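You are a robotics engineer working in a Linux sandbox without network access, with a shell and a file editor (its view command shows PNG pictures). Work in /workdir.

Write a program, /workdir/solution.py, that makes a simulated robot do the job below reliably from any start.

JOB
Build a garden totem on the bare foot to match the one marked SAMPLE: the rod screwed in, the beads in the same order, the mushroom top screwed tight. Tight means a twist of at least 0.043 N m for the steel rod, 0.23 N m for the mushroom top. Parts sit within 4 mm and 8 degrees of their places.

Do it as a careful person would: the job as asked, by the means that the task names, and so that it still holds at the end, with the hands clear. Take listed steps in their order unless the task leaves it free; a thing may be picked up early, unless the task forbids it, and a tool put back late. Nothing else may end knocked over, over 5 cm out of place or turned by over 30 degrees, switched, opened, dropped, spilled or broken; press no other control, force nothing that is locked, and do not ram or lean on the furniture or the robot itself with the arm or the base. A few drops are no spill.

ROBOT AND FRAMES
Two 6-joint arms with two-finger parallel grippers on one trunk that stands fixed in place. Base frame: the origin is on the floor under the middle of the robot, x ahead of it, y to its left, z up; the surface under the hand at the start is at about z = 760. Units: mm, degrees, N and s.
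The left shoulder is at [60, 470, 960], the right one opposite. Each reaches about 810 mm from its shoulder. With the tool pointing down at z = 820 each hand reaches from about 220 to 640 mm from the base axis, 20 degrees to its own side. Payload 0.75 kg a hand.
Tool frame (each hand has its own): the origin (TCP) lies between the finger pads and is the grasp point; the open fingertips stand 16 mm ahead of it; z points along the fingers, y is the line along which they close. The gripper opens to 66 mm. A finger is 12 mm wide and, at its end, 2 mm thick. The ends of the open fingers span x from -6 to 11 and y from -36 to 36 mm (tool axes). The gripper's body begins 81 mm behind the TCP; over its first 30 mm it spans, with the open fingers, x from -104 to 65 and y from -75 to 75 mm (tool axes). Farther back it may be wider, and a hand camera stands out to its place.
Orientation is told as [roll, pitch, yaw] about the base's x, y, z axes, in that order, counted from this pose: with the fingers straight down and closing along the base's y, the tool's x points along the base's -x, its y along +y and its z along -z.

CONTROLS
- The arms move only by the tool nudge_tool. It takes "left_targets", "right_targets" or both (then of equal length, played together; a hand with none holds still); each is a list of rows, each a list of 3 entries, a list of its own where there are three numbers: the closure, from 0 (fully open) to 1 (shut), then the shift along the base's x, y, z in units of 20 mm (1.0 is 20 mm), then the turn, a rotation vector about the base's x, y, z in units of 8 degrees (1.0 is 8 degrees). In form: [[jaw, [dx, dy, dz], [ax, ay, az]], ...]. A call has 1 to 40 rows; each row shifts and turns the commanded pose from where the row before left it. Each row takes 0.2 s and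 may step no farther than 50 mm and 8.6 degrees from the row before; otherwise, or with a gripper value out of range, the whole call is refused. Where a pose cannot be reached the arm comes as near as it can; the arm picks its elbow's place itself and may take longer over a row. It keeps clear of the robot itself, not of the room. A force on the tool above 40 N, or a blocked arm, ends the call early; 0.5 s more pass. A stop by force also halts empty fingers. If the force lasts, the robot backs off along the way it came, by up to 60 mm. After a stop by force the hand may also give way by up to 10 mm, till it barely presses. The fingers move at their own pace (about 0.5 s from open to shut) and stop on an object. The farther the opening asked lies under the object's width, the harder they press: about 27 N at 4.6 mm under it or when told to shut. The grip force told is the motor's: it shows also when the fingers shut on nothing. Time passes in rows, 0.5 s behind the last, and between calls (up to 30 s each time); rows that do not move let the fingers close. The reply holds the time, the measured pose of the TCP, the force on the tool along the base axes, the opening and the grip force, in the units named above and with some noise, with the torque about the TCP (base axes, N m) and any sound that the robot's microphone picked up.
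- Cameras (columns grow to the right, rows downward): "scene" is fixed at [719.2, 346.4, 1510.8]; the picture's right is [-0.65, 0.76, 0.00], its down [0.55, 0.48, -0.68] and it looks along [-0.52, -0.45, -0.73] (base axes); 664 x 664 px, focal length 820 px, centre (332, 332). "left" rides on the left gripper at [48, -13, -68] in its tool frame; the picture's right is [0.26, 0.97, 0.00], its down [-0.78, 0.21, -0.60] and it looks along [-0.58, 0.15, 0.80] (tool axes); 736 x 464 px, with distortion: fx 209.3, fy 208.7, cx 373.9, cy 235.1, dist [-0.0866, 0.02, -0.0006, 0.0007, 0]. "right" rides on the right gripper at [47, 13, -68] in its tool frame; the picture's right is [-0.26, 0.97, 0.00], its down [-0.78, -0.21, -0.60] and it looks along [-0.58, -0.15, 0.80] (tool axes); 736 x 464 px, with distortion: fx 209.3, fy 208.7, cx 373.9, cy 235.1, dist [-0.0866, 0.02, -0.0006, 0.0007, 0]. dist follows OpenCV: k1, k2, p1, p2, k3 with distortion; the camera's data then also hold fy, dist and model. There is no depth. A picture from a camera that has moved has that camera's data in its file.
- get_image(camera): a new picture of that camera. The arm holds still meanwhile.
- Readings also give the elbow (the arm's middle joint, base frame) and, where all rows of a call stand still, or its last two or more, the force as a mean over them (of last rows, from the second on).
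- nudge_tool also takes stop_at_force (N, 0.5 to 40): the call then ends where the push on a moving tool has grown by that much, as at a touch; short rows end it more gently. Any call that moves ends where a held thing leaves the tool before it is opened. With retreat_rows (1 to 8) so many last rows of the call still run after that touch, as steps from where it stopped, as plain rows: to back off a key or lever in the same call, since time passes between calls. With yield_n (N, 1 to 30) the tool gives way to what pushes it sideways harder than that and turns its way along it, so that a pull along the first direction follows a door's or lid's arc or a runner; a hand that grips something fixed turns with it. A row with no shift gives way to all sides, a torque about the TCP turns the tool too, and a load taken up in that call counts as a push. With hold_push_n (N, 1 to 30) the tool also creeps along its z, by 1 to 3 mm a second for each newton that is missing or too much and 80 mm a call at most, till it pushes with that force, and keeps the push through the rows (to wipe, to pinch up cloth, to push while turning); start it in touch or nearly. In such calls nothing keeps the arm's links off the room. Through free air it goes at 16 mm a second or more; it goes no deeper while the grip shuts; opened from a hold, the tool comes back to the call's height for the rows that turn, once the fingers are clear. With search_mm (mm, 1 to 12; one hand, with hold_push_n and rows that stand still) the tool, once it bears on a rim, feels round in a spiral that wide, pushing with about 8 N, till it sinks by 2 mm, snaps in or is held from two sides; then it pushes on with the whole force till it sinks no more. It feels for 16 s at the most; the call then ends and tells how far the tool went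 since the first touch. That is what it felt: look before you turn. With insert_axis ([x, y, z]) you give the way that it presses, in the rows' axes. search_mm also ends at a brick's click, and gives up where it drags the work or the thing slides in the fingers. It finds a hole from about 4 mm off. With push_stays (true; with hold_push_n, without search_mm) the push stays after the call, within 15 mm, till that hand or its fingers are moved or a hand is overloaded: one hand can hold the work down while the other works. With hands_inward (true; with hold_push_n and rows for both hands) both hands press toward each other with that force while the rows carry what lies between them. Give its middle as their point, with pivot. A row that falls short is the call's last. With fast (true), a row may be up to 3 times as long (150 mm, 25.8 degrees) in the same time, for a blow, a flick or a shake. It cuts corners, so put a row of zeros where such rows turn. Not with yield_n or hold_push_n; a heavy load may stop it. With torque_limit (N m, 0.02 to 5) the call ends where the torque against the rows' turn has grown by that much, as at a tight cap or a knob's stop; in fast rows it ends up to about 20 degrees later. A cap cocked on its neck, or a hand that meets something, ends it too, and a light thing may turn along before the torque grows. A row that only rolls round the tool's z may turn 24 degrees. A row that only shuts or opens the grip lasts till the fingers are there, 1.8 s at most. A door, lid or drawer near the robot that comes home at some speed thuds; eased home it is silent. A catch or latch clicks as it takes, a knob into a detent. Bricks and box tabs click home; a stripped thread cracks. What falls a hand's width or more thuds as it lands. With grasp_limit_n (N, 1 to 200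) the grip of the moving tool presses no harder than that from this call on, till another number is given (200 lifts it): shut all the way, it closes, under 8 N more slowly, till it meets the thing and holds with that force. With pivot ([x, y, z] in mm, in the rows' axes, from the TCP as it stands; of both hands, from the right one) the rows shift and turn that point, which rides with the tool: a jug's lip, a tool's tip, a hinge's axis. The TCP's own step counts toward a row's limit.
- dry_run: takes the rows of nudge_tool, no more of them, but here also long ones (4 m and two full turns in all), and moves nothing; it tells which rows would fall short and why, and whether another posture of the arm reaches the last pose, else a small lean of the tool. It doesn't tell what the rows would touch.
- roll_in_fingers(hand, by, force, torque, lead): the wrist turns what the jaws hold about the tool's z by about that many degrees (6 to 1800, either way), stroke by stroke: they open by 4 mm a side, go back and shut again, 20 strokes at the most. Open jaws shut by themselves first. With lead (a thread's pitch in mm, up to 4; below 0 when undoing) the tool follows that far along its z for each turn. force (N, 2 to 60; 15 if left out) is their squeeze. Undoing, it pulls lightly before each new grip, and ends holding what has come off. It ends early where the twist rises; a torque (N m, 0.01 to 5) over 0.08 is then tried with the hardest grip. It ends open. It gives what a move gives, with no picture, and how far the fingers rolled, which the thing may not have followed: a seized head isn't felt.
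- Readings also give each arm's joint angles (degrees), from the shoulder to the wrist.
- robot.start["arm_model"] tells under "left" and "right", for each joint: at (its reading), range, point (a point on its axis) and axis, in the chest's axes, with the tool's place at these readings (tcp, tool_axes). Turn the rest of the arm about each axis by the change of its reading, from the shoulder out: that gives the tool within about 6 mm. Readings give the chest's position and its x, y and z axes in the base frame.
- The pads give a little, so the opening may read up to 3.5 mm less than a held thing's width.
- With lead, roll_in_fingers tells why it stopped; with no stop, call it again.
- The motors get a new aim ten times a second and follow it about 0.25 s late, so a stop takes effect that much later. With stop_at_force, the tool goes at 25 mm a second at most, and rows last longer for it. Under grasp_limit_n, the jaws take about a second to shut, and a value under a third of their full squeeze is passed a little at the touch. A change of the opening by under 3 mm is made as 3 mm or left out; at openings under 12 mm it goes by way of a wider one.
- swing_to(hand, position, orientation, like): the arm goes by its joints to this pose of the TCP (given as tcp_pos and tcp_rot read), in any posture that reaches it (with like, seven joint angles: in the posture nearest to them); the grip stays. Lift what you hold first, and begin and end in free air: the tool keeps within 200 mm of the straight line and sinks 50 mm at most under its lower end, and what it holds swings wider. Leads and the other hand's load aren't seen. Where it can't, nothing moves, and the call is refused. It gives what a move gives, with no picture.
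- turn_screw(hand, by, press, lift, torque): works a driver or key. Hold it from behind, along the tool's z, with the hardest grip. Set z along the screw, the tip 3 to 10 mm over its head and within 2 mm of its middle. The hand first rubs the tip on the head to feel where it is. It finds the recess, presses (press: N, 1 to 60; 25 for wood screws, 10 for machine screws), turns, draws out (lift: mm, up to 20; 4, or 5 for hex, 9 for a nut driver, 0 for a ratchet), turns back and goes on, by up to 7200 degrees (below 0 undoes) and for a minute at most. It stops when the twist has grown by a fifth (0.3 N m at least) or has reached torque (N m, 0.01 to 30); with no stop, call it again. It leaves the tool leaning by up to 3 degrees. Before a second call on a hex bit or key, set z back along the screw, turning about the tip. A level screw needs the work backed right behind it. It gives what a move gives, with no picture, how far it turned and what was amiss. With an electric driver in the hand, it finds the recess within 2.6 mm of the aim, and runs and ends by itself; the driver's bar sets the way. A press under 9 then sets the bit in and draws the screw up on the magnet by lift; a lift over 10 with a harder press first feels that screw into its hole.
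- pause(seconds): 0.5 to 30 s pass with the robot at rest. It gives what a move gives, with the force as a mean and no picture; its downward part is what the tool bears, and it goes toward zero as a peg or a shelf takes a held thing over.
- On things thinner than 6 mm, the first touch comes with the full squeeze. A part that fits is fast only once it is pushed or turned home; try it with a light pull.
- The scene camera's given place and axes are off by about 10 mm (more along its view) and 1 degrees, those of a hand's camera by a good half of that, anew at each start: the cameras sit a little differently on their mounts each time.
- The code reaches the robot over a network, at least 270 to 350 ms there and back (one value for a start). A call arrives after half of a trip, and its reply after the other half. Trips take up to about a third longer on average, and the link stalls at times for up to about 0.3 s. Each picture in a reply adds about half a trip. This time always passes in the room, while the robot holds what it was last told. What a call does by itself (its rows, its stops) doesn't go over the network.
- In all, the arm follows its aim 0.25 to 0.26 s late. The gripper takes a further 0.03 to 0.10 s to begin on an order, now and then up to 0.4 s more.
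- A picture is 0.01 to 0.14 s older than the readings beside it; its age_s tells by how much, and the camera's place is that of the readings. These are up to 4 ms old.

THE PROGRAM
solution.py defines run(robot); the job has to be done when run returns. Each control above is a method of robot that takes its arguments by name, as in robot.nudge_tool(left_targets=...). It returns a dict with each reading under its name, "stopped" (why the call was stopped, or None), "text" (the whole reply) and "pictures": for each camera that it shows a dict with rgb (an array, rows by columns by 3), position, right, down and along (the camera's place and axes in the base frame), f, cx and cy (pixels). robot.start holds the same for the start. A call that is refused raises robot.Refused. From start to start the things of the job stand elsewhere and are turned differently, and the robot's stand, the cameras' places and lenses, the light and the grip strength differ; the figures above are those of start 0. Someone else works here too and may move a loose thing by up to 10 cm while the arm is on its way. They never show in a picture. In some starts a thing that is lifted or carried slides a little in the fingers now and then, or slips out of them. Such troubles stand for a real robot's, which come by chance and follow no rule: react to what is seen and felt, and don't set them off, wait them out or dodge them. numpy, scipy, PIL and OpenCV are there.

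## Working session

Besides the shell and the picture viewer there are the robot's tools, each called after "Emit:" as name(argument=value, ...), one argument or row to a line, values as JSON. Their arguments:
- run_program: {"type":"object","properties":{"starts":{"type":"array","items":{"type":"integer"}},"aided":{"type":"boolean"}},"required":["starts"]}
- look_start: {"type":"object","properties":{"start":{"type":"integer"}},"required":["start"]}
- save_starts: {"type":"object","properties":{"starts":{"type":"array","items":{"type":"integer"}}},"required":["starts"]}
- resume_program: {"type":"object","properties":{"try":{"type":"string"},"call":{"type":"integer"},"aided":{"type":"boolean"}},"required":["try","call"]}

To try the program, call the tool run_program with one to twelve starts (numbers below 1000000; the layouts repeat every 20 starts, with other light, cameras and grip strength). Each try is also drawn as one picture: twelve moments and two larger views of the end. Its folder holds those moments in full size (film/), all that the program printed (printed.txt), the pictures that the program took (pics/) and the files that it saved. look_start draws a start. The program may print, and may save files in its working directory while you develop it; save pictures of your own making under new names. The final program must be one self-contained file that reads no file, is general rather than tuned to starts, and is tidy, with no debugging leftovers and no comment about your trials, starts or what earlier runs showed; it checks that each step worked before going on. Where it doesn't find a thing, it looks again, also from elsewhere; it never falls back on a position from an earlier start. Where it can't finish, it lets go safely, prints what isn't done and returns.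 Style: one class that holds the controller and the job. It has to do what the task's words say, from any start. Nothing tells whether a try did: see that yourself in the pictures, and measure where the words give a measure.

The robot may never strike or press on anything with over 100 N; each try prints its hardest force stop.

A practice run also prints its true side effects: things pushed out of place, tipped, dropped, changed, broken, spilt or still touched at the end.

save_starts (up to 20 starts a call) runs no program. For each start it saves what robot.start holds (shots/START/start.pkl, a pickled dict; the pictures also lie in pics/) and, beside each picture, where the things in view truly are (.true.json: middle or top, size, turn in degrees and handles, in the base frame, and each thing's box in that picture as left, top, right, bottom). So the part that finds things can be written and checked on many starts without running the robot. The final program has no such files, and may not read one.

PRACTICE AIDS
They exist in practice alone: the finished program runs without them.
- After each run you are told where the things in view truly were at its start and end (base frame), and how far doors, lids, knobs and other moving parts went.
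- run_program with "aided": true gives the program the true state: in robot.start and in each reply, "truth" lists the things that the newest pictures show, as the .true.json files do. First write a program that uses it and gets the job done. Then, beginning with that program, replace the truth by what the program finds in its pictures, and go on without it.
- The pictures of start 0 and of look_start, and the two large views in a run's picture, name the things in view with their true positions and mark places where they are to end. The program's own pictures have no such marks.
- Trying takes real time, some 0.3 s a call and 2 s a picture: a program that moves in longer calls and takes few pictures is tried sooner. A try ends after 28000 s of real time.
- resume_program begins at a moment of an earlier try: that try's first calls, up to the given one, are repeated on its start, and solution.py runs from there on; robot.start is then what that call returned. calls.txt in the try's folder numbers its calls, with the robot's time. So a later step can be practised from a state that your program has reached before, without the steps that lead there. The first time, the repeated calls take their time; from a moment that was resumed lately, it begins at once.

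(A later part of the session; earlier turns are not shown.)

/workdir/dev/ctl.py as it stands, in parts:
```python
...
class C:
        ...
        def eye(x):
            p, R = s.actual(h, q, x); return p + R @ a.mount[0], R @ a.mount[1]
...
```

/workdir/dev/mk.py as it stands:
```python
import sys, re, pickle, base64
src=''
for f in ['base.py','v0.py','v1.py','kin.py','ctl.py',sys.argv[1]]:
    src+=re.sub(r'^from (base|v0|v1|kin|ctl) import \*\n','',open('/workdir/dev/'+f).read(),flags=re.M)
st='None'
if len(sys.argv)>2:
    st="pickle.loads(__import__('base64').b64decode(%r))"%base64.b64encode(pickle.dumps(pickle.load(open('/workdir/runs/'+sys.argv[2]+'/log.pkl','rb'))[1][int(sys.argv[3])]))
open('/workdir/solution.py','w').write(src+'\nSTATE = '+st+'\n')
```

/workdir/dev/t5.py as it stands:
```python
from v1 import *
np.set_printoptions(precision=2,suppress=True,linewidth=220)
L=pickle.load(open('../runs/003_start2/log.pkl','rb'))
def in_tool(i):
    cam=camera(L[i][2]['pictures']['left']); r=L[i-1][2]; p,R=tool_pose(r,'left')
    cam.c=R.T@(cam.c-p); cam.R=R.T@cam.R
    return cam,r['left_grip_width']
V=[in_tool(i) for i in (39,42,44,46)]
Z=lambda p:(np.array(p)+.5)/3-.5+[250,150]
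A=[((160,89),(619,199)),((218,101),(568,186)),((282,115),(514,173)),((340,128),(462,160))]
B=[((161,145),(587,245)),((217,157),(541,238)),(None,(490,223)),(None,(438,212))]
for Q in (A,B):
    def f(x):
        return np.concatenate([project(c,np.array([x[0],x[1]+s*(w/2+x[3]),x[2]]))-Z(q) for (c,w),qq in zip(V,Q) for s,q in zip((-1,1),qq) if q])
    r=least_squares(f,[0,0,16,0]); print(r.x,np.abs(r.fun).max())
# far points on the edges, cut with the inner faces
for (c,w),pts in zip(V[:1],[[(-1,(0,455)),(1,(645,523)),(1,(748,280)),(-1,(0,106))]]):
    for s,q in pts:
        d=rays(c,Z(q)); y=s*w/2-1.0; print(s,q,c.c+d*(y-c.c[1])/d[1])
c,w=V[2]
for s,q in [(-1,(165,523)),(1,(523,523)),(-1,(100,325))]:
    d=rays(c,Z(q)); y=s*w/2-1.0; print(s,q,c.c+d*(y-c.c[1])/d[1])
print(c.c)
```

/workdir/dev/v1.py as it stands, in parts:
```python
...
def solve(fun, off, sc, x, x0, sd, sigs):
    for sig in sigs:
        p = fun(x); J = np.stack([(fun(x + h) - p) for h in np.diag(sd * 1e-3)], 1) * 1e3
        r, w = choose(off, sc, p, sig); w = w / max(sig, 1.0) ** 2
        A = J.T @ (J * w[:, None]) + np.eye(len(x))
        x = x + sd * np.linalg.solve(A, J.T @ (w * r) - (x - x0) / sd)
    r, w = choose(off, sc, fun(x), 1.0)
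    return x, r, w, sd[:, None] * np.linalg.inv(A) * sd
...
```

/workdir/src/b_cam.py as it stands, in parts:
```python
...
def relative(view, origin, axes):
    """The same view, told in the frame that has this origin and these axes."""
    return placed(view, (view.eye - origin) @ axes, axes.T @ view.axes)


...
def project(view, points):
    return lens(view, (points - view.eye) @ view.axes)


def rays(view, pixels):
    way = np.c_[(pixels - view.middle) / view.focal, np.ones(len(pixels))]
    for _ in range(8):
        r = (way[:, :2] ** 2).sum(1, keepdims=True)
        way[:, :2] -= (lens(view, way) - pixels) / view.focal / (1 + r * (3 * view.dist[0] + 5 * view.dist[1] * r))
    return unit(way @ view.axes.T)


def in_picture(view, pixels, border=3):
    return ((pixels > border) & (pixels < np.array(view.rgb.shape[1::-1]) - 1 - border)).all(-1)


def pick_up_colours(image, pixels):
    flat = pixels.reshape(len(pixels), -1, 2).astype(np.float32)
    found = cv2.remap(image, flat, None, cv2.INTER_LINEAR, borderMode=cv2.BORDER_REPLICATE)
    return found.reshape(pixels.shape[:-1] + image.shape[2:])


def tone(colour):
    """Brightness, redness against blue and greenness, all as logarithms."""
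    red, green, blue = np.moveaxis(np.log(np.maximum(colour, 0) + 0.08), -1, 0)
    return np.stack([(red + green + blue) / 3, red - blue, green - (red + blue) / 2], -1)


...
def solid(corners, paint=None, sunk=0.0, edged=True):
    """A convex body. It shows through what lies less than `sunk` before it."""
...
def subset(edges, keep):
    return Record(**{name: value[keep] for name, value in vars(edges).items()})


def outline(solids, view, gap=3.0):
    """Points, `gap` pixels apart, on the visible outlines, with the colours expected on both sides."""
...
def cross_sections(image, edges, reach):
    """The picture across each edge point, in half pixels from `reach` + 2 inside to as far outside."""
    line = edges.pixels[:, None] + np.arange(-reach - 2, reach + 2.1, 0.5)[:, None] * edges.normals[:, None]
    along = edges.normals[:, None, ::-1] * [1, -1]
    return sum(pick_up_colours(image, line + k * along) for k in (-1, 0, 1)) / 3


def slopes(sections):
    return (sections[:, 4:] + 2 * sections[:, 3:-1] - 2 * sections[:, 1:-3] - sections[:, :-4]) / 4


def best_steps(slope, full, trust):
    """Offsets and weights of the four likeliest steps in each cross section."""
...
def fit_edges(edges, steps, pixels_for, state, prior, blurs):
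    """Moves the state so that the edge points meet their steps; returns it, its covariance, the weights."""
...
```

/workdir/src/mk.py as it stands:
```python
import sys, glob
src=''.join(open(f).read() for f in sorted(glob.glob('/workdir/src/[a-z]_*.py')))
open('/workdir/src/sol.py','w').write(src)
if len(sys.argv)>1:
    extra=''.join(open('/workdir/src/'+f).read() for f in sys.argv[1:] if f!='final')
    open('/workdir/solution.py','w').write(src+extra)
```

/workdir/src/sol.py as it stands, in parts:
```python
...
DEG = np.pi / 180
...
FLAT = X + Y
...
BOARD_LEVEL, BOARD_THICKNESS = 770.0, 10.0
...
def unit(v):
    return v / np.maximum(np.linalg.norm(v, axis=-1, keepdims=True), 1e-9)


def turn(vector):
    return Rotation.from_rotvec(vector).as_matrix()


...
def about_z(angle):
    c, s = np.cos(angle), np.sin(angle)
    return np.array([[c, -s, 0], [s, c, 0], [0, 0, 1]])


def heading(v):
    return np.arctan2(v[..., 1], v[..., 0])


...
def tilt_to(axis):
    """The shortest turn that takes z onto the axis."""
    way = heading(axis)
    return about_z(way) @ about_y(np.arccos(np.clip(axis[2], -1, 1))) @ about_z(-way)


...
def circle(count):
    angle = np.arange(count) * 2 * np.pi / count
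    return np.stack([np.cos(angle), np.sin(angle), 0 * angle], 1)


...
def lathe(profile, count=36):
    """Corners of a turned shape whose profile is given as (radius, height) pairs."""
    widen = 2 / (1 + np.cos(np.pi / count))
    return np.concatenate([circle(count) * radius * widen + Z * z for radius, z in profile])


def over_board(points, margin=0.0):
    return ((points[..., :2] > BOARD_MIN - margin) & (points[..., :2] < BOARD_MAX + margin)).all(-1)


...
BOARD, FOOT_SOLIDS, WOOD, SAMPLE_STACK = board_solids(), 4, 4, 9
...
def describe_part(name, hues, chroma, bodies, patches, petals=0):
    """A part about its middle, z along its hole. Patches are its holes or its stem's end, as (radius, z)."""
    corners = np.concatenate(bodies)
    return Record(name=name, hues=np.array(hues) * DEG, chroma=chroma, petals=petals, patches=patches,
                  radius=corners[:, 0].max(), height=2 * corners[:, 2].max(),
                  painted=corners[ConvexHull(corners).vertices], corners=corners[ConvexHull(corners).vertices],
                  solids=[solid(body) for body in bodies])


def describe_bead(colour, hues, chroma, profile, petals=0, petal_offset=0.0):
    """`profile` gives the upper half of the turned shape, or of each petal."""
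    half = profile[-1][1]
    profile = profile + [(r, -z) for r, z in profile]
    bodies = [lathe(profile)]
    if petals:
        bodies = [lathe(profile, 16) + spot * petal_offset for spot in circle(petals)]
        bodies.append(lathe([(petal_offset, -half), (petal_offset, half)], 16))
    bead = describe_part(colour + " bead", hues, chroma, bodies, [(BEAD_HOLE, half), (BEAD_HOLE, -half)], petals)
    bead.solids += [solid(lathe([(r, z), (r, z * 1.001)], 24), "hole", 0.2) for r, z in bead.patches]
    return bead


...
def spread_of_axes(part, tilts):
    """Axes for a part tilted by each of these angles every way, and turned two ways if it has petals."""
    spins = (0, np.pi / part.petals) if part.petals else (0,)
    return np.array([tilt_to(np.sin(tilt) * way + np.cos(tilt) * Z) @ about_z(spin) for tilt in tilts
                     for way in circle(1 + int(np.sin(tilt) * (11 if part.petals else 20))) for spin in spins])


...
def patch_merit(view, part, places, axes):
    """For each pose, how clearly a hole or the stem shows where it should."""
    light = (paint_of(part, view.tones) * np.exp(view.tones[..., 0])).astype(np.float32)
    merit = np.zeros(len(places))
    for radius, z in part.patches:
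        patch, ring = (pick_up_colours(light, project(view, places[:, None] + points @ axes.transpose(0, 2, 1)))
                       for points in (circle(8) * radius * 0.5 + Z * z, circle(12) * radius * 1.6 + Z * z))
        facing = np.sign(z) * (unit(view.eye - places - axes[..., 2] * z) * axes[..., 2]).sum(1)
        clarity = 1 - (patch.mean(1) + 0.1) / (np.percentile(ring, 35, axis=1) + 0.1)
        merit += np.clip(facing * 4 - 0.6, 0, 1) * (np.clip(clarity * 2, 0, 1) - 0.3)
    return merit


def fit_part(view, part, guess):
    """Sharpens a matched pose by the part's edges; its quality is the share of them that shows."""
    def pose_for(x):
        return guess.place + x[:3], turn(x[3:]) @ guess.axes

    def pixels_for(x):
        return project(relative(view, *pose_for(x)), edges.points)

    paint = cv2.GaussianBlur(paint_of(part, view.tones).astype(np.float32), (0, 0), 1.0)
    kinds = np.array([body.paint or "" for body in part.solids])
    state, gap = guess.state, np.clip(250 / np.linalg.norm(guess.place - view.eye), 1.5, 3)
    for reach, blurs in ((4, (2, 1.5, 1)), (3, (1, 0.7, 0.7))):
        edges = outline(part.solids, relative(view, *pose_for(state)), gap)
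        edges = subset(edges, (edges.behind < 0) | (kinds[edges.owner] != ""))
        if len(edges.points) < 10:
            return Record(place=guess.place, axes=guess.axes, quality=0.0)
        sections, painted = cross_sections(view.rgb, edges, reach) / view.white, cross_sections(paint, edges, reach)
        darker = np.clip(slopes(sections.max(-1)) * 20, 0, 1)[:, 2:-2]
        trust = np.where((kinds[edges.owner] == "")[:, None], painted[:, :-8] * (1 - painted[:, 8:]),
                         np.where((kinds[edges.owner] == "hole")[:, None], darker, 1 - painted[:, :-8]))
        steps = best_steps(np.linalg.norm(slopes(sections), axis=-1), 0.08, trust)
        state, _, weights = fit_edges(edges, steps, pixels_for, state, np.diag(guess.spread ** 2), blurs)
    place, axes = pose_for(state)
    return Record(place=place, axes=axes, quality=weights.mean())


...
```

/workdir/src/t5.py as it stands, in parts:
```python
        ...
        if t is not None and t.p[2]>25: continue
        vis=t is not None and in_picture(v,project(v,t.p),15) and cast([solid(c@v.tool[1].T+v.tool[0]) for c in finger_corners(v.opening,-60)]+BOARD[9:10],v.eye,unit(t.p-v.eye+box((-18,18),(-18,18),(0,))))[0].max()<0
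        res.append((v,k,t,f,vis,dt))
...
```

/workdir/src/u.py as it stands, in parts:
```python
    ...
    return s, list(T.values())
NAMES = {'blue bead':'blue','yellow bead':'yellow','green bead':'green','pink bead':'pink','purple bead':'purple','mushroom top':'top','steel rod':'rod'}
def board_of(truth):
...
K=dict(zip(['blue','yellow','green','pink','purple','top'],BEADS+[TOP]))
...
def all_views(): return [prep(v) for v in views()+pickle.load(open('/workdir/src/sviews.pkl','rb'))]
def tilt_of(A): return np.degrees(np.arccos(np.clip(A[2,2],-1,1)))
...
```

View /workdir/pics/a.png

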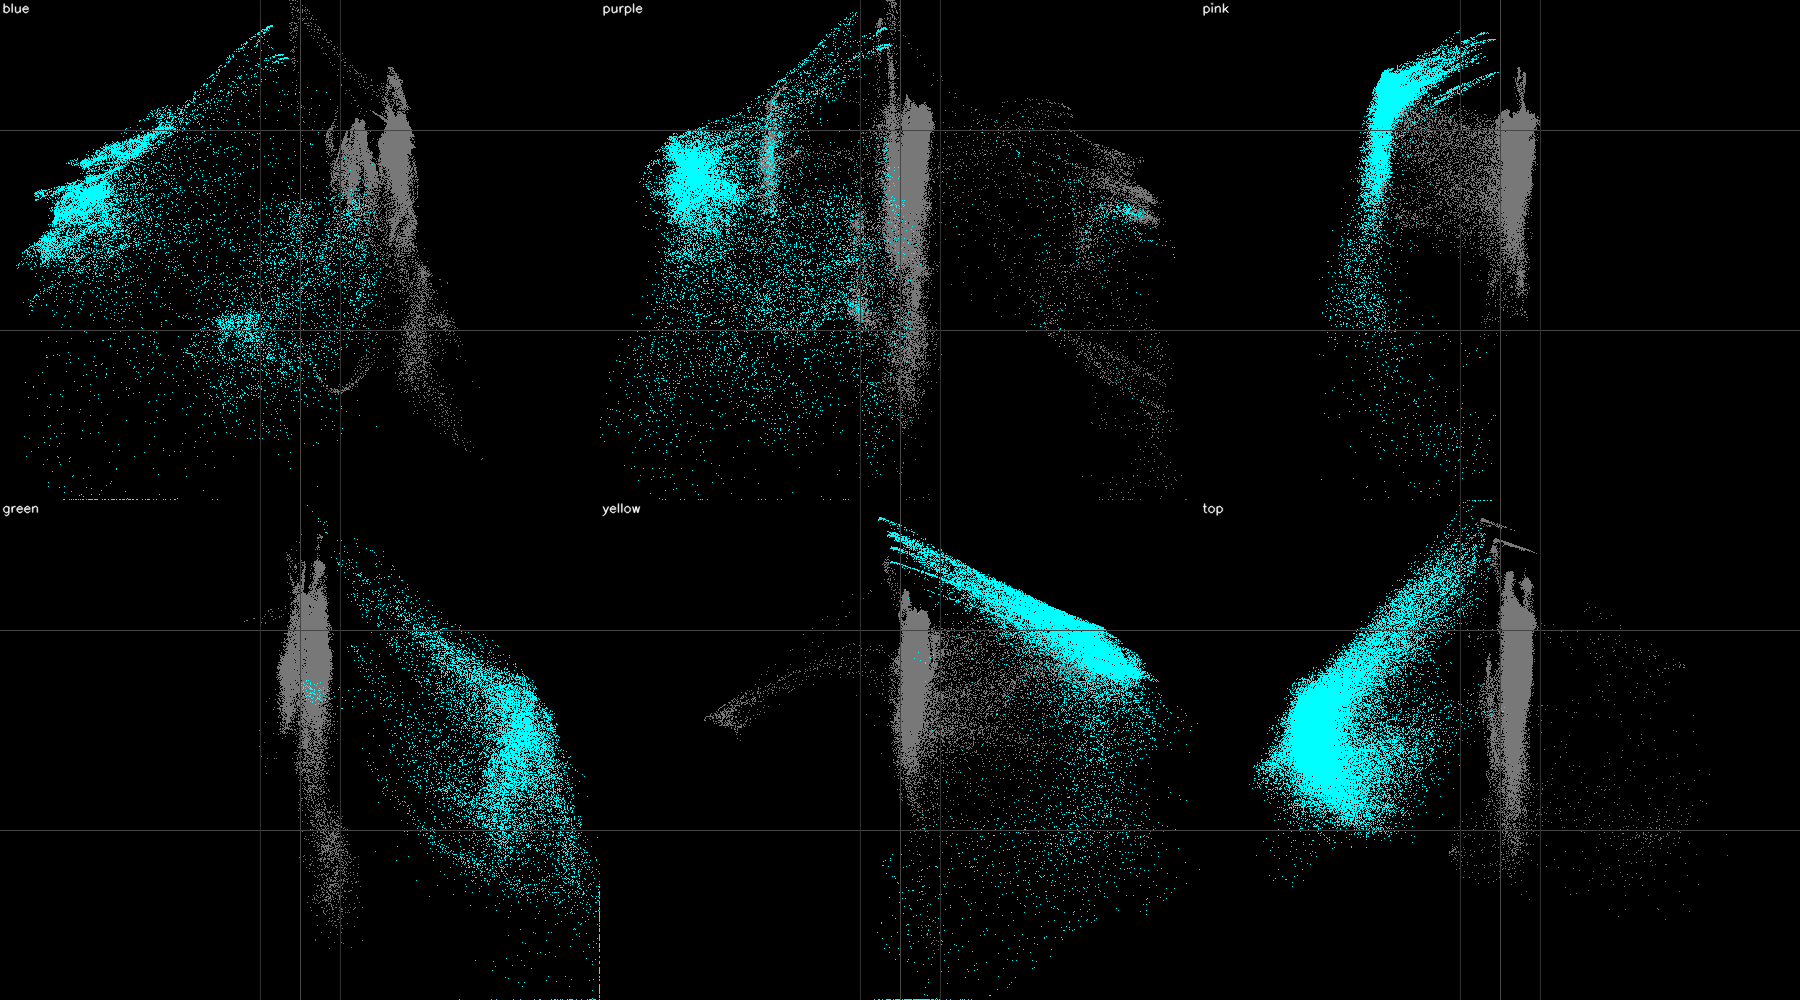

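```bash
cd /workdir/src; cat > c_parts.py <<'E'
# The loose parts

def describe_part(name, colour, bodies, patches, petals=0):
    """A part about its middle, z along its hole. Patches are its holes or its stem's end, as (radius, z)."""
    corners = np.concatenate(bodies)
    corners = corners[ConvexHull(corners).vertices]
    return Record(name=name, colour=colour, petals=petals, patches=patches, painted=corners, corners=corners,
                  radius=corners[:, 0].max(), height=2 * corners[:, 2].max(), solids=[solid(body) for body in bodies])


def describe_bead(colour, profile, petals=0, petal_offset=0.0):
    """`profile` gives the upper half of the turned shape, or of each petal."""
    half = profile[-1][1]
    profile = profile + [(r, -z) for r, z in profile]
    bodies = [lathe(profile)]
    if petals:
        bodies = [lathe(profile, 16) + spot * petal_offset for spot in circle(petals)]
        bodies.append(lathe([(petal_offset, -half), (petal_offset, half)], 16))
    holes = [(BORE, half - COUNTERSINK), (BORE, COUNTERSINK - half)]
    bead = describe_part(colour + " bead", colour, bodies, holes, petals)
    bead.solids += [solid(lathe([(r, z), (r, z * 1.001)], 24), "hole", 3 * COUNTERSINK) for r, z in holes]
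    return bead


def describe_top(dome):
    top = describe_part("mushroom top", "red", [lathe(dome)], [(STEM, -dome[-1][1])])
    stem = lathe([top.patches[0], (STEM, dome[0][1])])
    top.corners = np.r_[top.corners, stem]
    top.solids.append(solid(stem, "label"))
    return top


def arc(width, height, level=0.0, steps=6):
    """A quarter of an ellipse, as a profile."""
    return [(width * np.cos(a), level + height * np.sin(a)) for a in np.linspace(0, np.pi / 2, steps + 1)]


BORE, COUNTERSINK, STEM = 4.9, 1.3, 11.5
BEADS = [describe_bead("blue", [(25, 11), (21.5, 15)]),
         describe_bead("yellow", [(8.5, 4.5), (7.7, 6.7), (5.5, 7.5)], 8, 18.5),
         describe_bead("green", [(r, min(z, 18)) for r, z in arc(21, 21, steps=10)[:8]]),
         describe_bead("pink", [(9.5, 4.5), (8.7, 6.7), (6.5, 7.5)], 6, 15.5),
         describe_bead("purple", [(17, 9), (13, 13)])]
TOP = describe_top([(25, -5.5)] + arc(25, 22, -2.5, 10))

# For each colour: its range of hues, the least chroma and brightness, and a looser test that holds in shade too.
COLOURS = {"blue": ((160, 220), 0.15, -1.5, (-4.5, -10, 0)), "yellow": ((17, 42), 0.35, -1.5, (0, 0, 7)),
           "green": ((55, 130), 0.2, -1.5, (0, 0, 8)), "pink": ((-82, -39), 0.12, -0.4, (0, 0, -12)),
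           "purple": ((-138, -85), 0.17, -1.5, (0, 0, -13)), "red": ((-37, -17), 0.45, -1.5, (0, 0, -9))}


def sort_colours(view):
    """Adds to the view, for each colour, where it surely shows and where it may."""
    tones = tone(cv2.GaussianBlur(view.rgb, (0, 0), 0.8) / view.white)
    flat = tones[..., 1:] * [0.5 ** 0.5, (2 / 3) ** 0.5]
    hue, chroma = heading(flat) / DEG, np.linalg.norm(flat, axis=-1)
    view.light = np.exp(tones[..., 0]).astype(np.float32)
    view.surely = {name: ((hue - low) % 360 < high - low) & (chroma > least) & (tones[..., 0] > darkest)
                   for name, ((low, high), least, darkest, _) in COLOURS.items()}
    free = ~np.any(list(view.surely.values()), 0)
    view.maybe = {name: view.surely[name] | (free & (tones @ tests[3] > 1)) for name, tests in COLOURS.items()}


def grown(mask, pixels):
    return cv2.distanceTransform((~mask).astype(np.uint8), cv2.DIST_L2, 3) <= pixels


def blobs_of(view, colour, allowed, count=8):
    """For the largest patches of a colour, the rays round what surely and what maybe belongs to them."""
    def tidy(mask):
        return cv2.morphologyEx((mask & allowed).astype(np.uint8), cv2.MORPH_OPEN, np.ones((3, 3))) > 0

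    def rays_round(mask):
        return rays(view, cv2.convexHull(cv2.findNonZero(mask.astype(np.uint8)))[:, 0].astype(float))

    surely, maybe = tidy(view.surely[colour]), tidy(view.maybe[colour])
    labels = cv2.connectedComponents(grown(surely, 3).astype(np.uint8))[1] * surely
    areas = np.bincount(labels[surely], minlength=1)
    return [(rays_round(labels == k), rays_round(maybe & grown(labels == k, 0.6 * areas[k] ** 0.5)))
            for k in np.argsort(-areas)[:count] if areas[k] > 50]


def middle_ray(ways):
    frame = tilt_to(unit(ways.mean(0)))
    return unit(frame @ ((ways @ frame).min(0) + (ways @ frame).max(0)))


def spread_of_axes(part, tilts):
    """Axes for a part tilted by each of these angles every way, and turned two ways if it has petals."""
    spins = (0, np.pi / part.petals) if part.petals else (0,)
    return np.array([tilt_to(np.sin(tilt) * way + np.cos(tilt) * Z) @ about_z(spin) for tilt in tilts
                     for way in circle(1 + int(np.sin(tilt) * (11 if part.petals else 20))) for spin in spins])


def match_blob(view, part, blob, guesses):
    """Moves each guessed pose till the part's outline spans the blob, and adds to its cost what is amiss."""
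    frame, sides = tilt_to(middle_ray(blob[0])), circle(24)
    extents = np.stack([(ways @ frame / (ways @ frame[:, 2:]) @ sides.T).max(0) for ways in blob])
    normals = (sides - extents[0][:, None] * Z) @ frame.T
    pixel = np.linalg.norm(guesses.place - view.eye, axis=1)[:, None, None] / view.focal[0]
    state, firmness = np.zeros_like(guesses.spread), guesses.spread ** -2
    for blur in (8, 4, 2, 1.5, 1, 1):
        places, axes = guesses.place + state[:, :3], turn(state[:, 3:]) @ guesses.axes
        levers = part.painted @ axes.transpose(0, 2, 1)
        points = (levers + places[:, None] - view.eye) @ frame
        spans = sides @ (points / points[..., 2:]).transpose(0, 2, 1)
        levers = np.take_along_axis(levers, spans.argmax(2)[..., None], 1)
        misses = (extents - spans.max(2)[:, None]) * view.focal[0]
        weights = 1 / (blur ** 2 + misses ** 2)
        jacobian = np.concatenate([np.broadcast_to(normals, levers.shape), np.cross(levers, normals)], -1) / pixel
        across = jacobian.transpose(0, 2, 1)
        pull = across @ (weights * misses).sum(1)[..., None] - (firmness * state)[..., None]
        state += np.linalg.solve(across * weights.sum(1)[:, None] @ jacobian + firmness[:, None] * np.eye(6), pull)[..., 0]
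    guesses.state = state
    guesses.cost = (guesses.cost + np.log1p(misses ** 2).sum((1, 2)) / 2 + 2 * np.log1p(firmness * state ** 2 / 2).sum(1)
                    - 15 * patch_merit(view, part, places, axes))


def patch_merit(view, part, places, axes):
    """For each pose, how clearly a hole or the stem shows where it should."""
    light = view.light * view.maybe[part.colour] if part is TOP else view.light
    merit = np.zeros(len(places))
    for radius, z in part.patches:
        patch, ring = (pick_up_colours(light, project(view, places[:, None] + points @ axes.transpose(0, 2, 1)))
                       for points in (circle(8) * radius * 0.5 + Z * z, circle(12) * radius * 1.7 + Z * z))
        facing = np.sign(z) * (unit(view.eye - places - axes[..., 2] * z) * axes[..., 2]).sum(1)
        clarity = 1 - (patch.mean(1) + 0.1) / (np.percentile(ring, 35, axis=1) + 0.1)
        merit += np.clip(facing * 4 - 0.6, 0, 1) * (np.clip(clarity * 2.5, 0, 1) - 0.3)
    return merit


def fit_part(view, part, guess):
    """Sharpens a matched pose by the part's edges; its quality is the share of them that shows."""
    def pose_for(x):
        return guess.place + x[:3], turn(x[3:]) @ guess.axes

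    def pixels_for(x):
        return project(relative(view, *pose_for(x)), edges.points)

    paint = cv2.GaussianBlur(view.maybe[part.colour].astype(np.float32), (0, 0), 1.0)
    kinds = np.array([body.paint or "" for body in part.solids])
    state, gap = guess.state, np.clip(250 / np.linalg.norm(guess.place - view.eye), 1.5, 3)
    for reach, blurs in ((5, (2.5, 1.5, 1)), (3, (1, 0.7, 0.7))):
        edges = outline(part.solids, relative(view, *pose_for(state)), gap)
        edges = subset(edges, (edges.behind < 0) | (kinds[edges.owner] != ""))
        if len(edges.points) < 10:
            return Record(place=guess.place, axes=guess.axes, quality=0.0)
        kind = kinds[edges.owner][:, None]
        sections, painted = cross_sections(view.rgb, edges, reach) / view.white, cross_sections(paint, edges, reach)
        darker = np.clip(slopes(sections.max(-1)) * 20, 0, 1)[:, 2:-2]
        trust = np.select([kind == "", kind == "hole"], [painted[:, :-8] * (1 - painted[:, 8:]), darker],
                          1 - painted[:, :-8])
        steps = best_steps(np.linalg.norm(slopes(sections), axis=-1), 0.08, trust)
        state, _, weights = fit_edges(edges, steps, pixels_for, state, np.diag(guess.spread ** 2), blurs)
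    place, axes = pose_for(state)
    return Record(place=place, axes=axes, quality=weights.mean())


def ground_under(points):
    return np.where(over_board(points), 0.0, -BOARD_THICKNESS)


def resting_guesses(view, part, way):
    """Ways in which the part may lie on the board or the table, with its middle on this ray."""
    axes = spread_of_axes(part, np.arange(0, 181 if part is TOP else 91, 18) * DEG)
    heights = -(part.corners @ axes[:, 2].T).min(0)
    axes, levels = np.r_[axes, axes], np.repeat([0, -BOARD_THICKNESS], len(axes))
    places = view.eye + way * ((levels + np.tile(heights, 2) - view.eye[2]) / way[2])[:, None]
    upright = axes[:, 2, 2] > 0.999
    spread = np.where(upright[:, None], [30, 30, 0.7, 0.01, 0.01, 0.5], [30, 30, 3, 0.15, 0.15, 0.5])
    guesses = Record(place=places, axes=axes, spread=spread, cost=np.where(upright, 0.0, 6.0))
    return subset(guesses, np.where(levels == 0, over_board(places, 10), ~over_board(places, -10)))


def find_resting(view, part):
    """The best fitting pose of a part that lies loose in view, or None."""
    sample = np.zeros(view.light.shape, np.uint8)
    stack = BOARD[SAMPLE_STACK].ends[0]
    if ((stack - view.eye) @ view.axes[:, 2]).min() > 10:
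        cv2.fillConvexPoly(sample, cv2.convexHull(project(view, stack).clip(-2000, 2000).astype(np.int32)), 1)
    found = []
    for blob in blobs_of(view, part.colour, sample == 0):
        way = middle_ray(blob[0])
        distance = (10 - view.eye[2]) / min(way[2], -0.05)
        size = np.linalg.norm(blob[0] - way, axis=1).max() * distance / part.radius
        if 0.6 < size < 1.7 and over_board(view.eye + way * distance, 220):
            guesses = resting_guesses(view, part, way)
            match_blob(view, part, blob, guesses)
            found.append(fit_part(view, part, subset(guesses, guesses.cost.argmin())))
    return max(found, key=lambda fit: fit.quality, default=None)


E
sed -i 's/^def prep(v).*/def prep(v): sort_colours(v); return v/' u.py
cat > t8.py <<'E'
from u import *
import sys, sol
from scipy.optimize import minimize
V=all_views()
def flower(c,n,R):
    return lambda p: describe_bead(c,[(p[0],7.5-p[1]),(p[0]-p[2]*.29,7.5-p[1]*.29),(p[0]-p[2],7.5)],n,p[3]-p[0])
def ell(a,b,l,n,steps=10): return [(a*abs(np.cos(t))**(2/n),l+b*np.sin(t)**(2/n)) for t in np.linspace(0,np.pi/2,steps+1)]
M={'blue':(lambda p:describe_bead('blue',[(p[0],15-p[1]),(p[0]-p[2],15)]),[25,4,3.5]),
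 'purple':(lambda p:describe_bead('purple',[(p[0],13-p[1]),(p[0]-p[2],13)]),[17,4,4]),
 'yellow':(flower('yellow',8,27),[8.5,3,3,27]),'pink':(flower('pink',6,25),[9.5,3,3,25]),
 'green':(lambda p:describe_bead('green',[(r,min(z,18)) for r,z in arc(p[0],p[1],steps=10)[:9]]),[21,20]),
 'top':(lambda p:describe_top([(p[0],p[1])]+ell(p[0],19.5-p[2],p[2],p[3]/5)),[25,-5.5,-2.5,10])}
for k in sys.argv[1:]:
    mk,p=M[k]; p=np.array(p,float); L=[]
    for v in V:
        t=v.parts.get(k)
        if t is None or t.tilt>1 or not in_picture(v,project(v,t.p),40) or np.linalg.norm(t.p-v.eye)>165 or (t.p[2]>25 and np.linalg.norm(t.p-v.eye)>95): continue
        z=t.p[2] if t.p[2]>25 else (K[k].height/2 if t.p[2]>K[k].height/2-3 else K[k].height/2-10)
        L.append((v,Record(place=np.r_[t.p[:2],z],axes=about_z(np.radians(t.yaw)-heading(v.B[:,0])),spread=np.r_[1.5,1.5,.4,.005,.005,.1],state=np.zeros(6))))
    L=L[:12]
    def score(p,h):
        sol.BORE,sol.COUNTERSINK=h; part=mk(p); return np.mean([fit_part(v,part,g).quality for v,g in L])
    x=np.r_[p,4.9,1.3]; best=score(x[:-2],x[-2:]); print(k,len(L),best)
    for step in (1,.5,.5,.25,.25):
        for i in range(len(x)-(2 if k=='top' else 0)):
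            for sg in (1,-1):
                while True:
                    y=x.copy(); y[i]+=sg*step*(.5 if i>=len(x)-2 else 1)
                    try: s=score(y[:-2],y[-2:])
                    except Exception: break
                    if s>best+1e-4: x,best=y,s
                    else: break
    print(k,x,best,flush=True)
E
python3 mk.py; export OMP_NUM_THREADS=1; (python3 t8.py blue yellow top > o1.txt &  python3 t8.py purple pink green > o2.txt; wait); cat o1.txt o2.txt
```

```text
blue 6 0.47583184566983805
blue [24.75  4.    3.75  4.4   1.05] 0.5036528068501057
yellow 12 0.4541758872003023
yellow [ 8.    2.5   5.75 27.5   4.65  1.3 ] 0.5546180767436658
top 12 0.6208549125884327
top [25.  -5.5 -2.5 10.   4.9  1.3] 0.6208549125884327
purple 11 0.5515971152471507
purple [17.    4.    4.5   4.9   2.17] 0.594607418294384
pink 12 0.35293098268811435
pink [10.25  1.75  4.25 25.5   4.65  0.8 ] 0.5906175717310248
green 6 0.4046824643391163
green [20.5  20.75  4.65  1.18] 0.44456341687716544
```

```bash
cd /workdir/src; python3 - <<'E'
s=open('c_parts.py').read()
a=s.index('BORE, COUNTERSINK, STEM ='); b=s.index('TOP = describe_top')
s=s[:a]+'''BORE, COUNTERSINK, STEM = 4.65, 1.3, 11.5
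BEADS = [describe_bead("blue", [(24.8, 11), (21, 15)]),
         describe_bead("yellow", [(8.1, 5), (6.5, 6.8), (2.6, 7.5)], 8, 19.3),
         describe_bead("green", [(r, min(z, 18)) for r, z in arc(20.6, 20.8, steps=10)[:9]]),
         describe_bead("pink", [(10.2, 5.6), (9, 7), (6, 7.5)], 6, 15.2),
         describe_bead("purple", [(17, 9), (12.6, 13)])]
'''+s[b:]
open('c_parts.py','w').write(s)
s=open('t5.py').read()
s=s.replace("project(v,t.p),15)","project(v,t.p),30) and np.abs(project(v,t.p)-v.middle).max()<260")
open('t5.py','w').write(s)
E
python3 mk.py; time python3 t5.py
```

```text
time 0.023661638984232704 0.090301513671875
blue 200 3 med abs [0.31 0.68 0.43 0.29 0.65] p90 [0.48 1.05 0.49 0.29 0.67] minq 0.33
blue 500 38 med abs [0.42 0.44 0.07 0.09 0.64] p90 [ 0.98  2.77  5.99 19.27  0.77] minq 0.41
yellow 200 12 med abs [0.28 0.6  0.4  0.17 0.62] p90 [1.04 2.53 0.6  0.25 0.65] minq 0.55
yellow 500 41 med abs [0.46 0.81 0.51 0.05 0.58] p90 [1.1  1.51 1.49 0.48 0.68] minq 0.52
green 200 4 med abs [0.29 0.33 0.68 0.31 0.54] p90 [0.53 0.89 1.4  9.87 0.57] minq 0.46
green 500 36 med abs [0.32 0.23 0.04 0.07 0.62] p90 [ 0.81  1.41  1.16 11.46  0.74] minq 0.54
pink 200 12 med abs [0.27 0.54 0.33 0.06 0.65] p90 [0.58 1.81 0.44 0.16 0.68] minq 0.59
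pink 500 39 med abs [0.64 0.84 0.61 0.07 0.58] p90 [ 2.01  2.46  5.5  14.96  0.69] minq 0.45
purple 200 9 med abs [0.21 0.35 0.04 0.18 0.66] p90 [0.38 0.46 0.29 0.29 0.73] minq 0.6
purple 500 56 med abs [0.41 0.25 0.04 0.04 0.75] p90 [4.86 1.66 9.96 0.14 0.8 ] minq 0.52
top 200 16 med abs [0.74 0.43 0.48 0.1  0.67] p90 [1.23 0.81 0.85 0.24 0.79] minq 0.61
top 500 55 med abs [0.77 0.49 0.61 0.03 0.78] p90 [1.55 0.93 0.85 0.08 0.84] minq 0.66
21 10
real	0m25.839s
user	0m24.890s
sys	0m1.356s
```

View /workdir/pics/a.png

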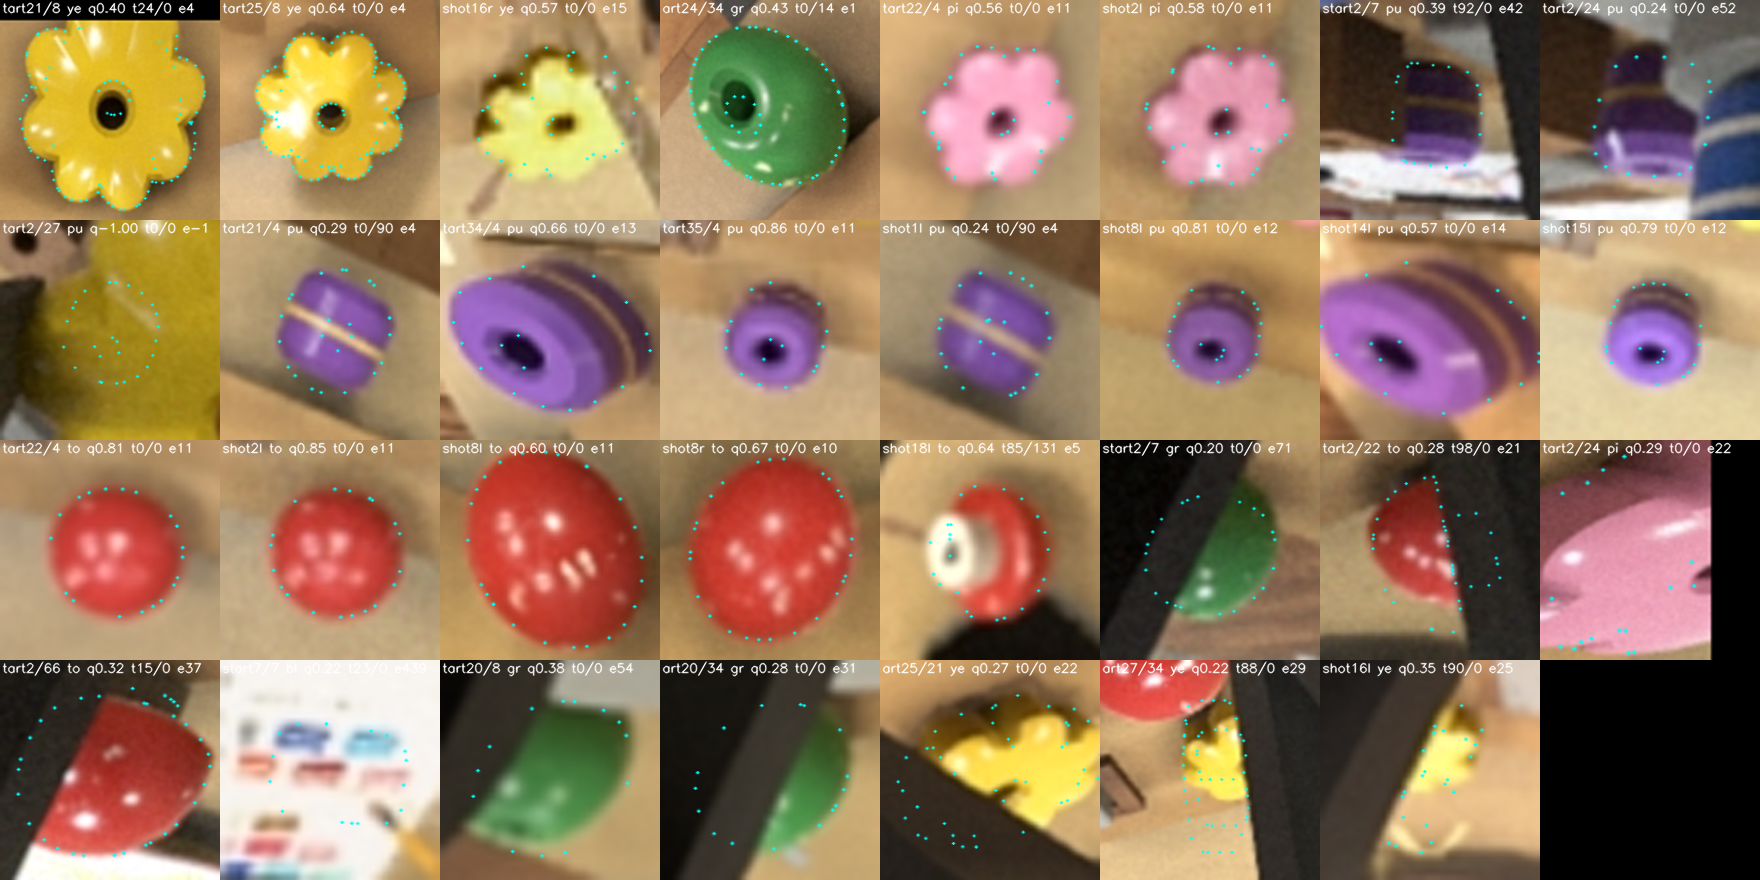

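```bash
cd /workdir/src; python3 - <<'E'
s=open('c_parts.py').read()
s=s.replace('''    guesses.state = state
    guesses.cost = (guesses.cost + np.log1p(misses ** 2).sum((1, 2)) / 2 + 2 * np.log1p(firmness * state ** 2 / 2).sum(1)
                    - 15 * patch_merit(view, part, places, axes))
''','''    costs = (guesses.rarity + np.log1p(misses ** 2).sum((1, 2)) / 2 + 2 * np.log1p(firmness * state ** 2 / 2).sum(1)
             - 15 * patch_merit(view, part, places, axes))
    guesses.state, fits = state, []
    while len(fits) < 5 and costs.min() < np.inf:
        k = costs.argmin()
        fits.append((fit_part(view, part, subset(guesses, k)), costs[k]))
        costs[(axes[..., 2] @ axes[k, :, 2] > np.cos(15 * DEG)) & (np.linalg.norm(places - places[k], axis=1) < 5)
              & (guesses.rarity >= guesses.rarity[k])] = np.inf
    return max(fits, key=lambda fit: fit[0].quality - 0.006 * fit[1])[0]
''')
s=s.replace('"""Moves each guessed pose till the part\'s outline spans the blob, and adds to its cost what is amiss."""','"""Moves each guessed pose till the part\'s outline spans the blob, sharpens the best few and picks one."""')
s=s.replace("cost=np.where(upright","rarity=np.where(upright")
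s=s.replace('''            guesses = resting_guesses(view, part, way)
            match_blob(view, part, blob, guesses)
            found.append(fit_part(view, part, subset(guesses, guesses.cost.argmin())))
''','''            found.append(match_blob(view, part, blob, resting_guesses(view, part, way)))
''')
s=s.replace("np.percentile(ring, 35, axis=1)","np.median(ring, 1)")
s+='''def find_held(view, part, expected):
    """The pose of a part between the fingers, for a view told in the tool's frame, or None."""
    near = np.zeros(view.light.shape, np.uint8)
    cv2.fillConvexPoly(near, cv2.convexHull(project(view, expected.place + part.painted @ expected.axes.T)
                                            .astype(np.int32)), 1)
    blobs = blobs_of(view, part.colour, grown(near > 0, 25), 1)
    if not blobs:
        return None
    axes = spread_of_axes(part, np.arange(0, 55, 18) * DEG)
    kept = axes[:, 2, 2] > 0.999
    guesses = Record(place=np.tile(expected.place, (len(axes), 1)), axes=expected.axes @ axes,
                     spread=np.where(kept[:, None], [2, 1, 2, 0.04, 0.04, 0.3], [5, 2, 5, 0.15, 0.15, 0.3]),
                     rarity=np.where(kept, 0.0, 4.0))
    return match_blob(view, part, blobs[0], guesses)


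'''
open('c_parts.py','w').write(s)
E
python3 mk.py; time python3 t5.py
cat > t9.py <<'E'
from u import *
V=all_views(); rng=np.random.default_rng(0)
for v in V:
    for k,part in K.items():
        t=v.parts.get(k)
        if t is None or v.force<5 or np.linalg.norm(t.p-v.tool[0])>20: continue
        p,R=v.tool; w=relative(v,p,R); out=[]
        for sp,sa in ((0,0),(2,.1),(4,.3),(5,.5)):
            e=Record(place=(t.p-p)@R+rng.normal(size=3)*sp*[1,.3,1],axes=R.T@turn(unit(rng.normal(size=3)*FLAT)*sa)@about_z(np.radians(t.yaw)-heading(v.B[:,0])))
            f=find_held(w,part,e); out.append('%s t%.1f q%.2f'%((p+R@f.place-t.p).round(1),tilt_of(R@f.axes),f.quality))
        print(v.tag,k,' | '.join(out))
E
python3 t9.py
```

```text
time 0.0447746780960441 0.11362838745117188
blue 200 3 med abs [0.21 0.62 0.51 0.29 0.65] p90 [0.46 1.04 0.64 1.29 0.7 ] minq 0.33
blue 500 38 med abs [0.37 0.5  0.47 0.3  0.69] p90 [ 1.03  1.62  3.24 11.84  0.77] minq 0.51
yellow 200 12 med abs [0.28 0.6  0.34 0.16 0.62] p90 [1.04 2.52 0.57 0.25 0.65] minq 0.57
yellow 500 41 med abs [0.46 0.81 0.51 0.05 0.58] p90 [1.01 1.51 1.53 0.48 0.68] minq 0.53
green 200 4 med abs [0.08 0.14 0.68 0.31 0.55] p90 [0.4  0.77 0.69 1.15 0.57] minq 0.53
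green 500 36 med abs [0.32 0.24 0.04 0.07 0.62] p90 [0.8  1.34 0.38 0.71 0.74] minq 0.57
pink 200 12 med abs [0.27 0.54 0.33 0.06 0.65] p90 [0.58 1.81 0.44 0.16 0.68] minq 0.59
pink 500 39 med abs [0.64 0.89 0.6  0.07 0.6 ] p90 [1.19 2.11 1.64 3.38 0.69] minq 0.5
purple 200 9 med abs [0.21 0.35 0.04 0.18 0.66] p90 [0.38 0.46 0.29 0.29 0.73] minq 0.6
purple 500 56 med abs [0.41 0.21 0.04 0.04 0.75] p90 [3.85 1.33 6.43 0.85 0.8 ] minq 0.57
top 200 16 med abs [0.72 0.5  0.52 0.11 0.68] p90 [ 1.18  1.05  0.85 16.11  0.81] minq 0.61
top 500 55 med abs [0.69 0.53 0.61 0.03 0.79] p90 [ 1.55  0.84  5.44 30.75  0.84] minq 0.73
21 18
011_start2/10 blue [-0.8  0.9 -0.3] t0.4 q0.46 | [-0.6  0.8 -0.5] t0.6 q0.45 | [-0.9  0.9 -0.2] t0.3 q0.46 | [-0.8  0.9 -0.3] t0.3 q0.47
011_start2/12 blue [-0.2  1.   0.1] t0.4 q0.49 | [-0.2  1.   0.1] t0.5 q0.49 | [-0.2  1.   0.1] t0.4 q0.50 | [-0.3  1.   0.2] t0.5 q0.50
011_start2/18 blue [-0.2  0.5  0.2] t0.8 q0.38 | [-0.4  0.8  0.7] t2.6 q0.26 | [-0.2  0.4  0.1] t0.6 q0.38 | [-0.2  0.5  0.2] t0.9 q0.38
011_start2/27 yellow [-0.8  1.4  0.2] t0.4 q0.53 | [-0.8  1.4  0.3] t0.3 q0.53 | [-0.9  1.4  0.3] t0.3 q0.53 | [-0.8  1.4  0.2] t0.2 q0.53
011_start2/33 yellow [-1.2  1.3  0.3] t0.1 q0.55 | [-1.2  1.2  0.4] t0.5 q0.53 | [-1.2  1.2  0.5] t1.0 q0.53 | [-1.2  1.2  0.9] t2.2 q0.49
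011_start2/39 yellow [-0.5  1.1  0.8] t0.5 q0.44 | [-0.5  1.1  0.5] t1.9 q0.44 | [-0.5  1.1  0.9] t0.2 q0.45 | [-2.9  3.1  0. ] t95.1 q0.11
011_start2/49 green [0.1 0.3 0.6] t0.4 q0.24 | [-0.1  0.4  0.8] t3.2 q0.26 | [0.1 0.5 0.5] t1.3 q0.29 | [-0.3  0.8  0.2] t41.1 q0.31
011_start2/51 green [ 0.  -0.3  0.2] t0.8 q0.27 | [-1.3  0.7  0.6] t1.1 q0.38 | [-1.   0.5  0.1] t44.1 q0.35 | [ 1.2 -0.9 -0.2] t1.4 q0.26
011_start2/59 green [ 0.1 -0.7  0.4] t0.4 q0.32 | [ 1.7 -1.4  0.4] t3.4 q0.20 | [-1.9  1.   0.9] t36.5 q0.30 | [0.7 1.7 3. ] t28.9 q0.14
011_start2/69 pink [-1.   0.6  0.7] t1.7 q0.51 | [-1.1  0.7  1. ] t2.7 q0.51 | [-1.1  0.7  0.8] t2.2 q0.52 | [-1.1  0.7  0.9] t2.4 q0.52
011_start2/71 pink [-0.9  0.6  0.9] t1.6 q0.50 | [-0.8  0.7  0.7] t2.0 q0.48 | [-0.9  0.7  1. ] t1.8 q0.49 | [-0.9  0.7  1. ] t2.1 q0.51
011_start2/75 pink [-0.7  0.4  0.1] t1.0 q0.40 | [-0.6  0.4 -0.6] t3.9 q0.36 | [-1.   0.5  0.9] t3.5 q0.38 | [-3.9  0.6  9.2] t43.8 q0.19
011_start2/87 purple [ 0.1 -0.4  0.4] t1.2 q0.43 | [-0.1 -0.3  0.4] t3.5 q0.42 | [-0.  -0.3  0.4] t2.3 q0.41 | [ 0.1 -0.4  0.4] t1.3 q0.45
011_start2/90 purple [-0.6  0.5 -0.3] t2.0 q0.45 | [-0.7  0.5 -0.3] t3.6 q0.45 | [-0.6  0.5 -0.3] t2.5 q0.46 | [-0.7  0.5 -0.3] t3.0 q0.44
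011_start2/95 purple [ 0.3 -0.1  0.3] t2.4 q0.31 | [0.1 0.1 1. ] t5.0 q0.31 | [-6.5  4.9  7.9] t20.9 q0.17 | [-6.7  5.1  8.5] t14.8 q0.11
011_start2/104 top [-3.8  2.4 -0.7] t70.4 q0.51 | [-0.6  0.1  2. ] t4.5 q0.44 | [-0.4  0.2  1.8] t2.8 q0.46 | [-4.   2.5 -0.5] t73.0 q0.56
011_start2/109 top [ 0.2 -0.5  2.2] t1.1 q0.45 | [ 0.3 -0.3  2.2] t5.2 q0.49 | [-3.4  1.6 -0.2] t72.5 q0.56 | [ 0.2 -0.4  2.3] t3.5 q0.47
011_start2/114 top [ 0.4 -0.4  1.4] t0.8 q0.43 | [ 0.2 -0.2  1.6] t4.8 q0.41 | [ 0.4 -0.4  1.4] t2.5 q0.45 | [ 0.6 -0.5  0.5] t6.8 q0.44
015_start21/34 pink [ 0.9  0.3 -0.5] t46.0 q0.31 | [ 0.1  0.6 -0. ] t41.0 q0.48 | [0.1 0.6 0.1] t39.6 q0.47 | [0.7 1.6 1.3] t53.5 q0.18
015_start22/46 pink [-0.7  0.4 -0.2] t40.9 q0.49 | [ 1.5 -2.2 -1. ] t45.9 q0.32 | [-2.1  2.7  3.3] t28.9 q0.26 | [ 1.1 -1.6 -0.7] t45.9 q0.30
015_start23/46 purple [-0.5  0.3  0.4] t41.8 q0.43 | [-0.4  0.1  0.3] t41.8 q0.42 | [-0.6  0.3  0.4] t41.7 q0.44 | [ 4.1 -4.   0.8] t23.6 q0.31
015_start24/46 top [-3.3  1.9  2.4] t22.0 q0.28 | [-2.9  1.5  2.3] t24.0 q0.25 | [-3.1  2.2  2.3] t22.6 q0.26 | [-0.9  0.8  2.1] t30.1 q0.24
015_start25/33 purple [-0.6  0.1 -0.1] t42.0 q0.49 | [-0.7  0.1 -0.1] t42.0 q0.49 | [-0.6  0.  -0.2] t42.0 q0.48 | [-0.6  0.  -0.1] t41.9 q0.50
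015_start27/46 purple [-0.7  0.5  0.6] t42.5 q0.47 | [-0.7  0.5  0.6] t42.4 q0.46 | [-0.6  0.5  0.6] t42.4 q0.45 | [-1.1  0.5  0.6] t41.6 q0.36
015_start29/33 top [-3.8  1.4  2.6] t20.7 q0.33 | [-3.2  1.7  2.6] t22.4 q0.32 | [-3.2  1.6  3.3] t26.8 q0.23 | [-1.6  0.9  0.7] t63.6 q0.31
015_start32/33 top [-0.8  0.7  1.2] t41.3 q0.36 | [-3.9  1.8  2.2] t21.6 q0.27 | [-4.   1.9  2.2] t22.3 q0.26 | [-1.2  0.8  1.8] t27.8 q0.23
015_start34/46 top [-2.1  0.5  1.3] t36.4 q0.34 | [-2.   0.7  1.9] t28.1 q0.29 | [-4.1  2.1  2.1] t26.4 q0.29 | [-2.5  1.5  1.9] t43.0 q0.31
015_start35/47 purple [-1.   0.2  0.5] t41.3 q0.47 | [-1.   0.2  0.5] t41.5 q0.48 | [-1.   0.1  0.5] t41.2 q0.46 | [-1.1  0.3  0.6] t41.5 q0.47
015_start37/33 top [-2.3  1.6  2.9] t21.4 q0.31 | [-1.8  1.6  2.8] t22.5 q0.30 | [-3.1  1.3  2.7] t25.3 q0.26 | [-1.6  0.7  3.4] t3.9 q0.24
real	0m41.409s
user	0m40.464s
sys	0m1.376s
```

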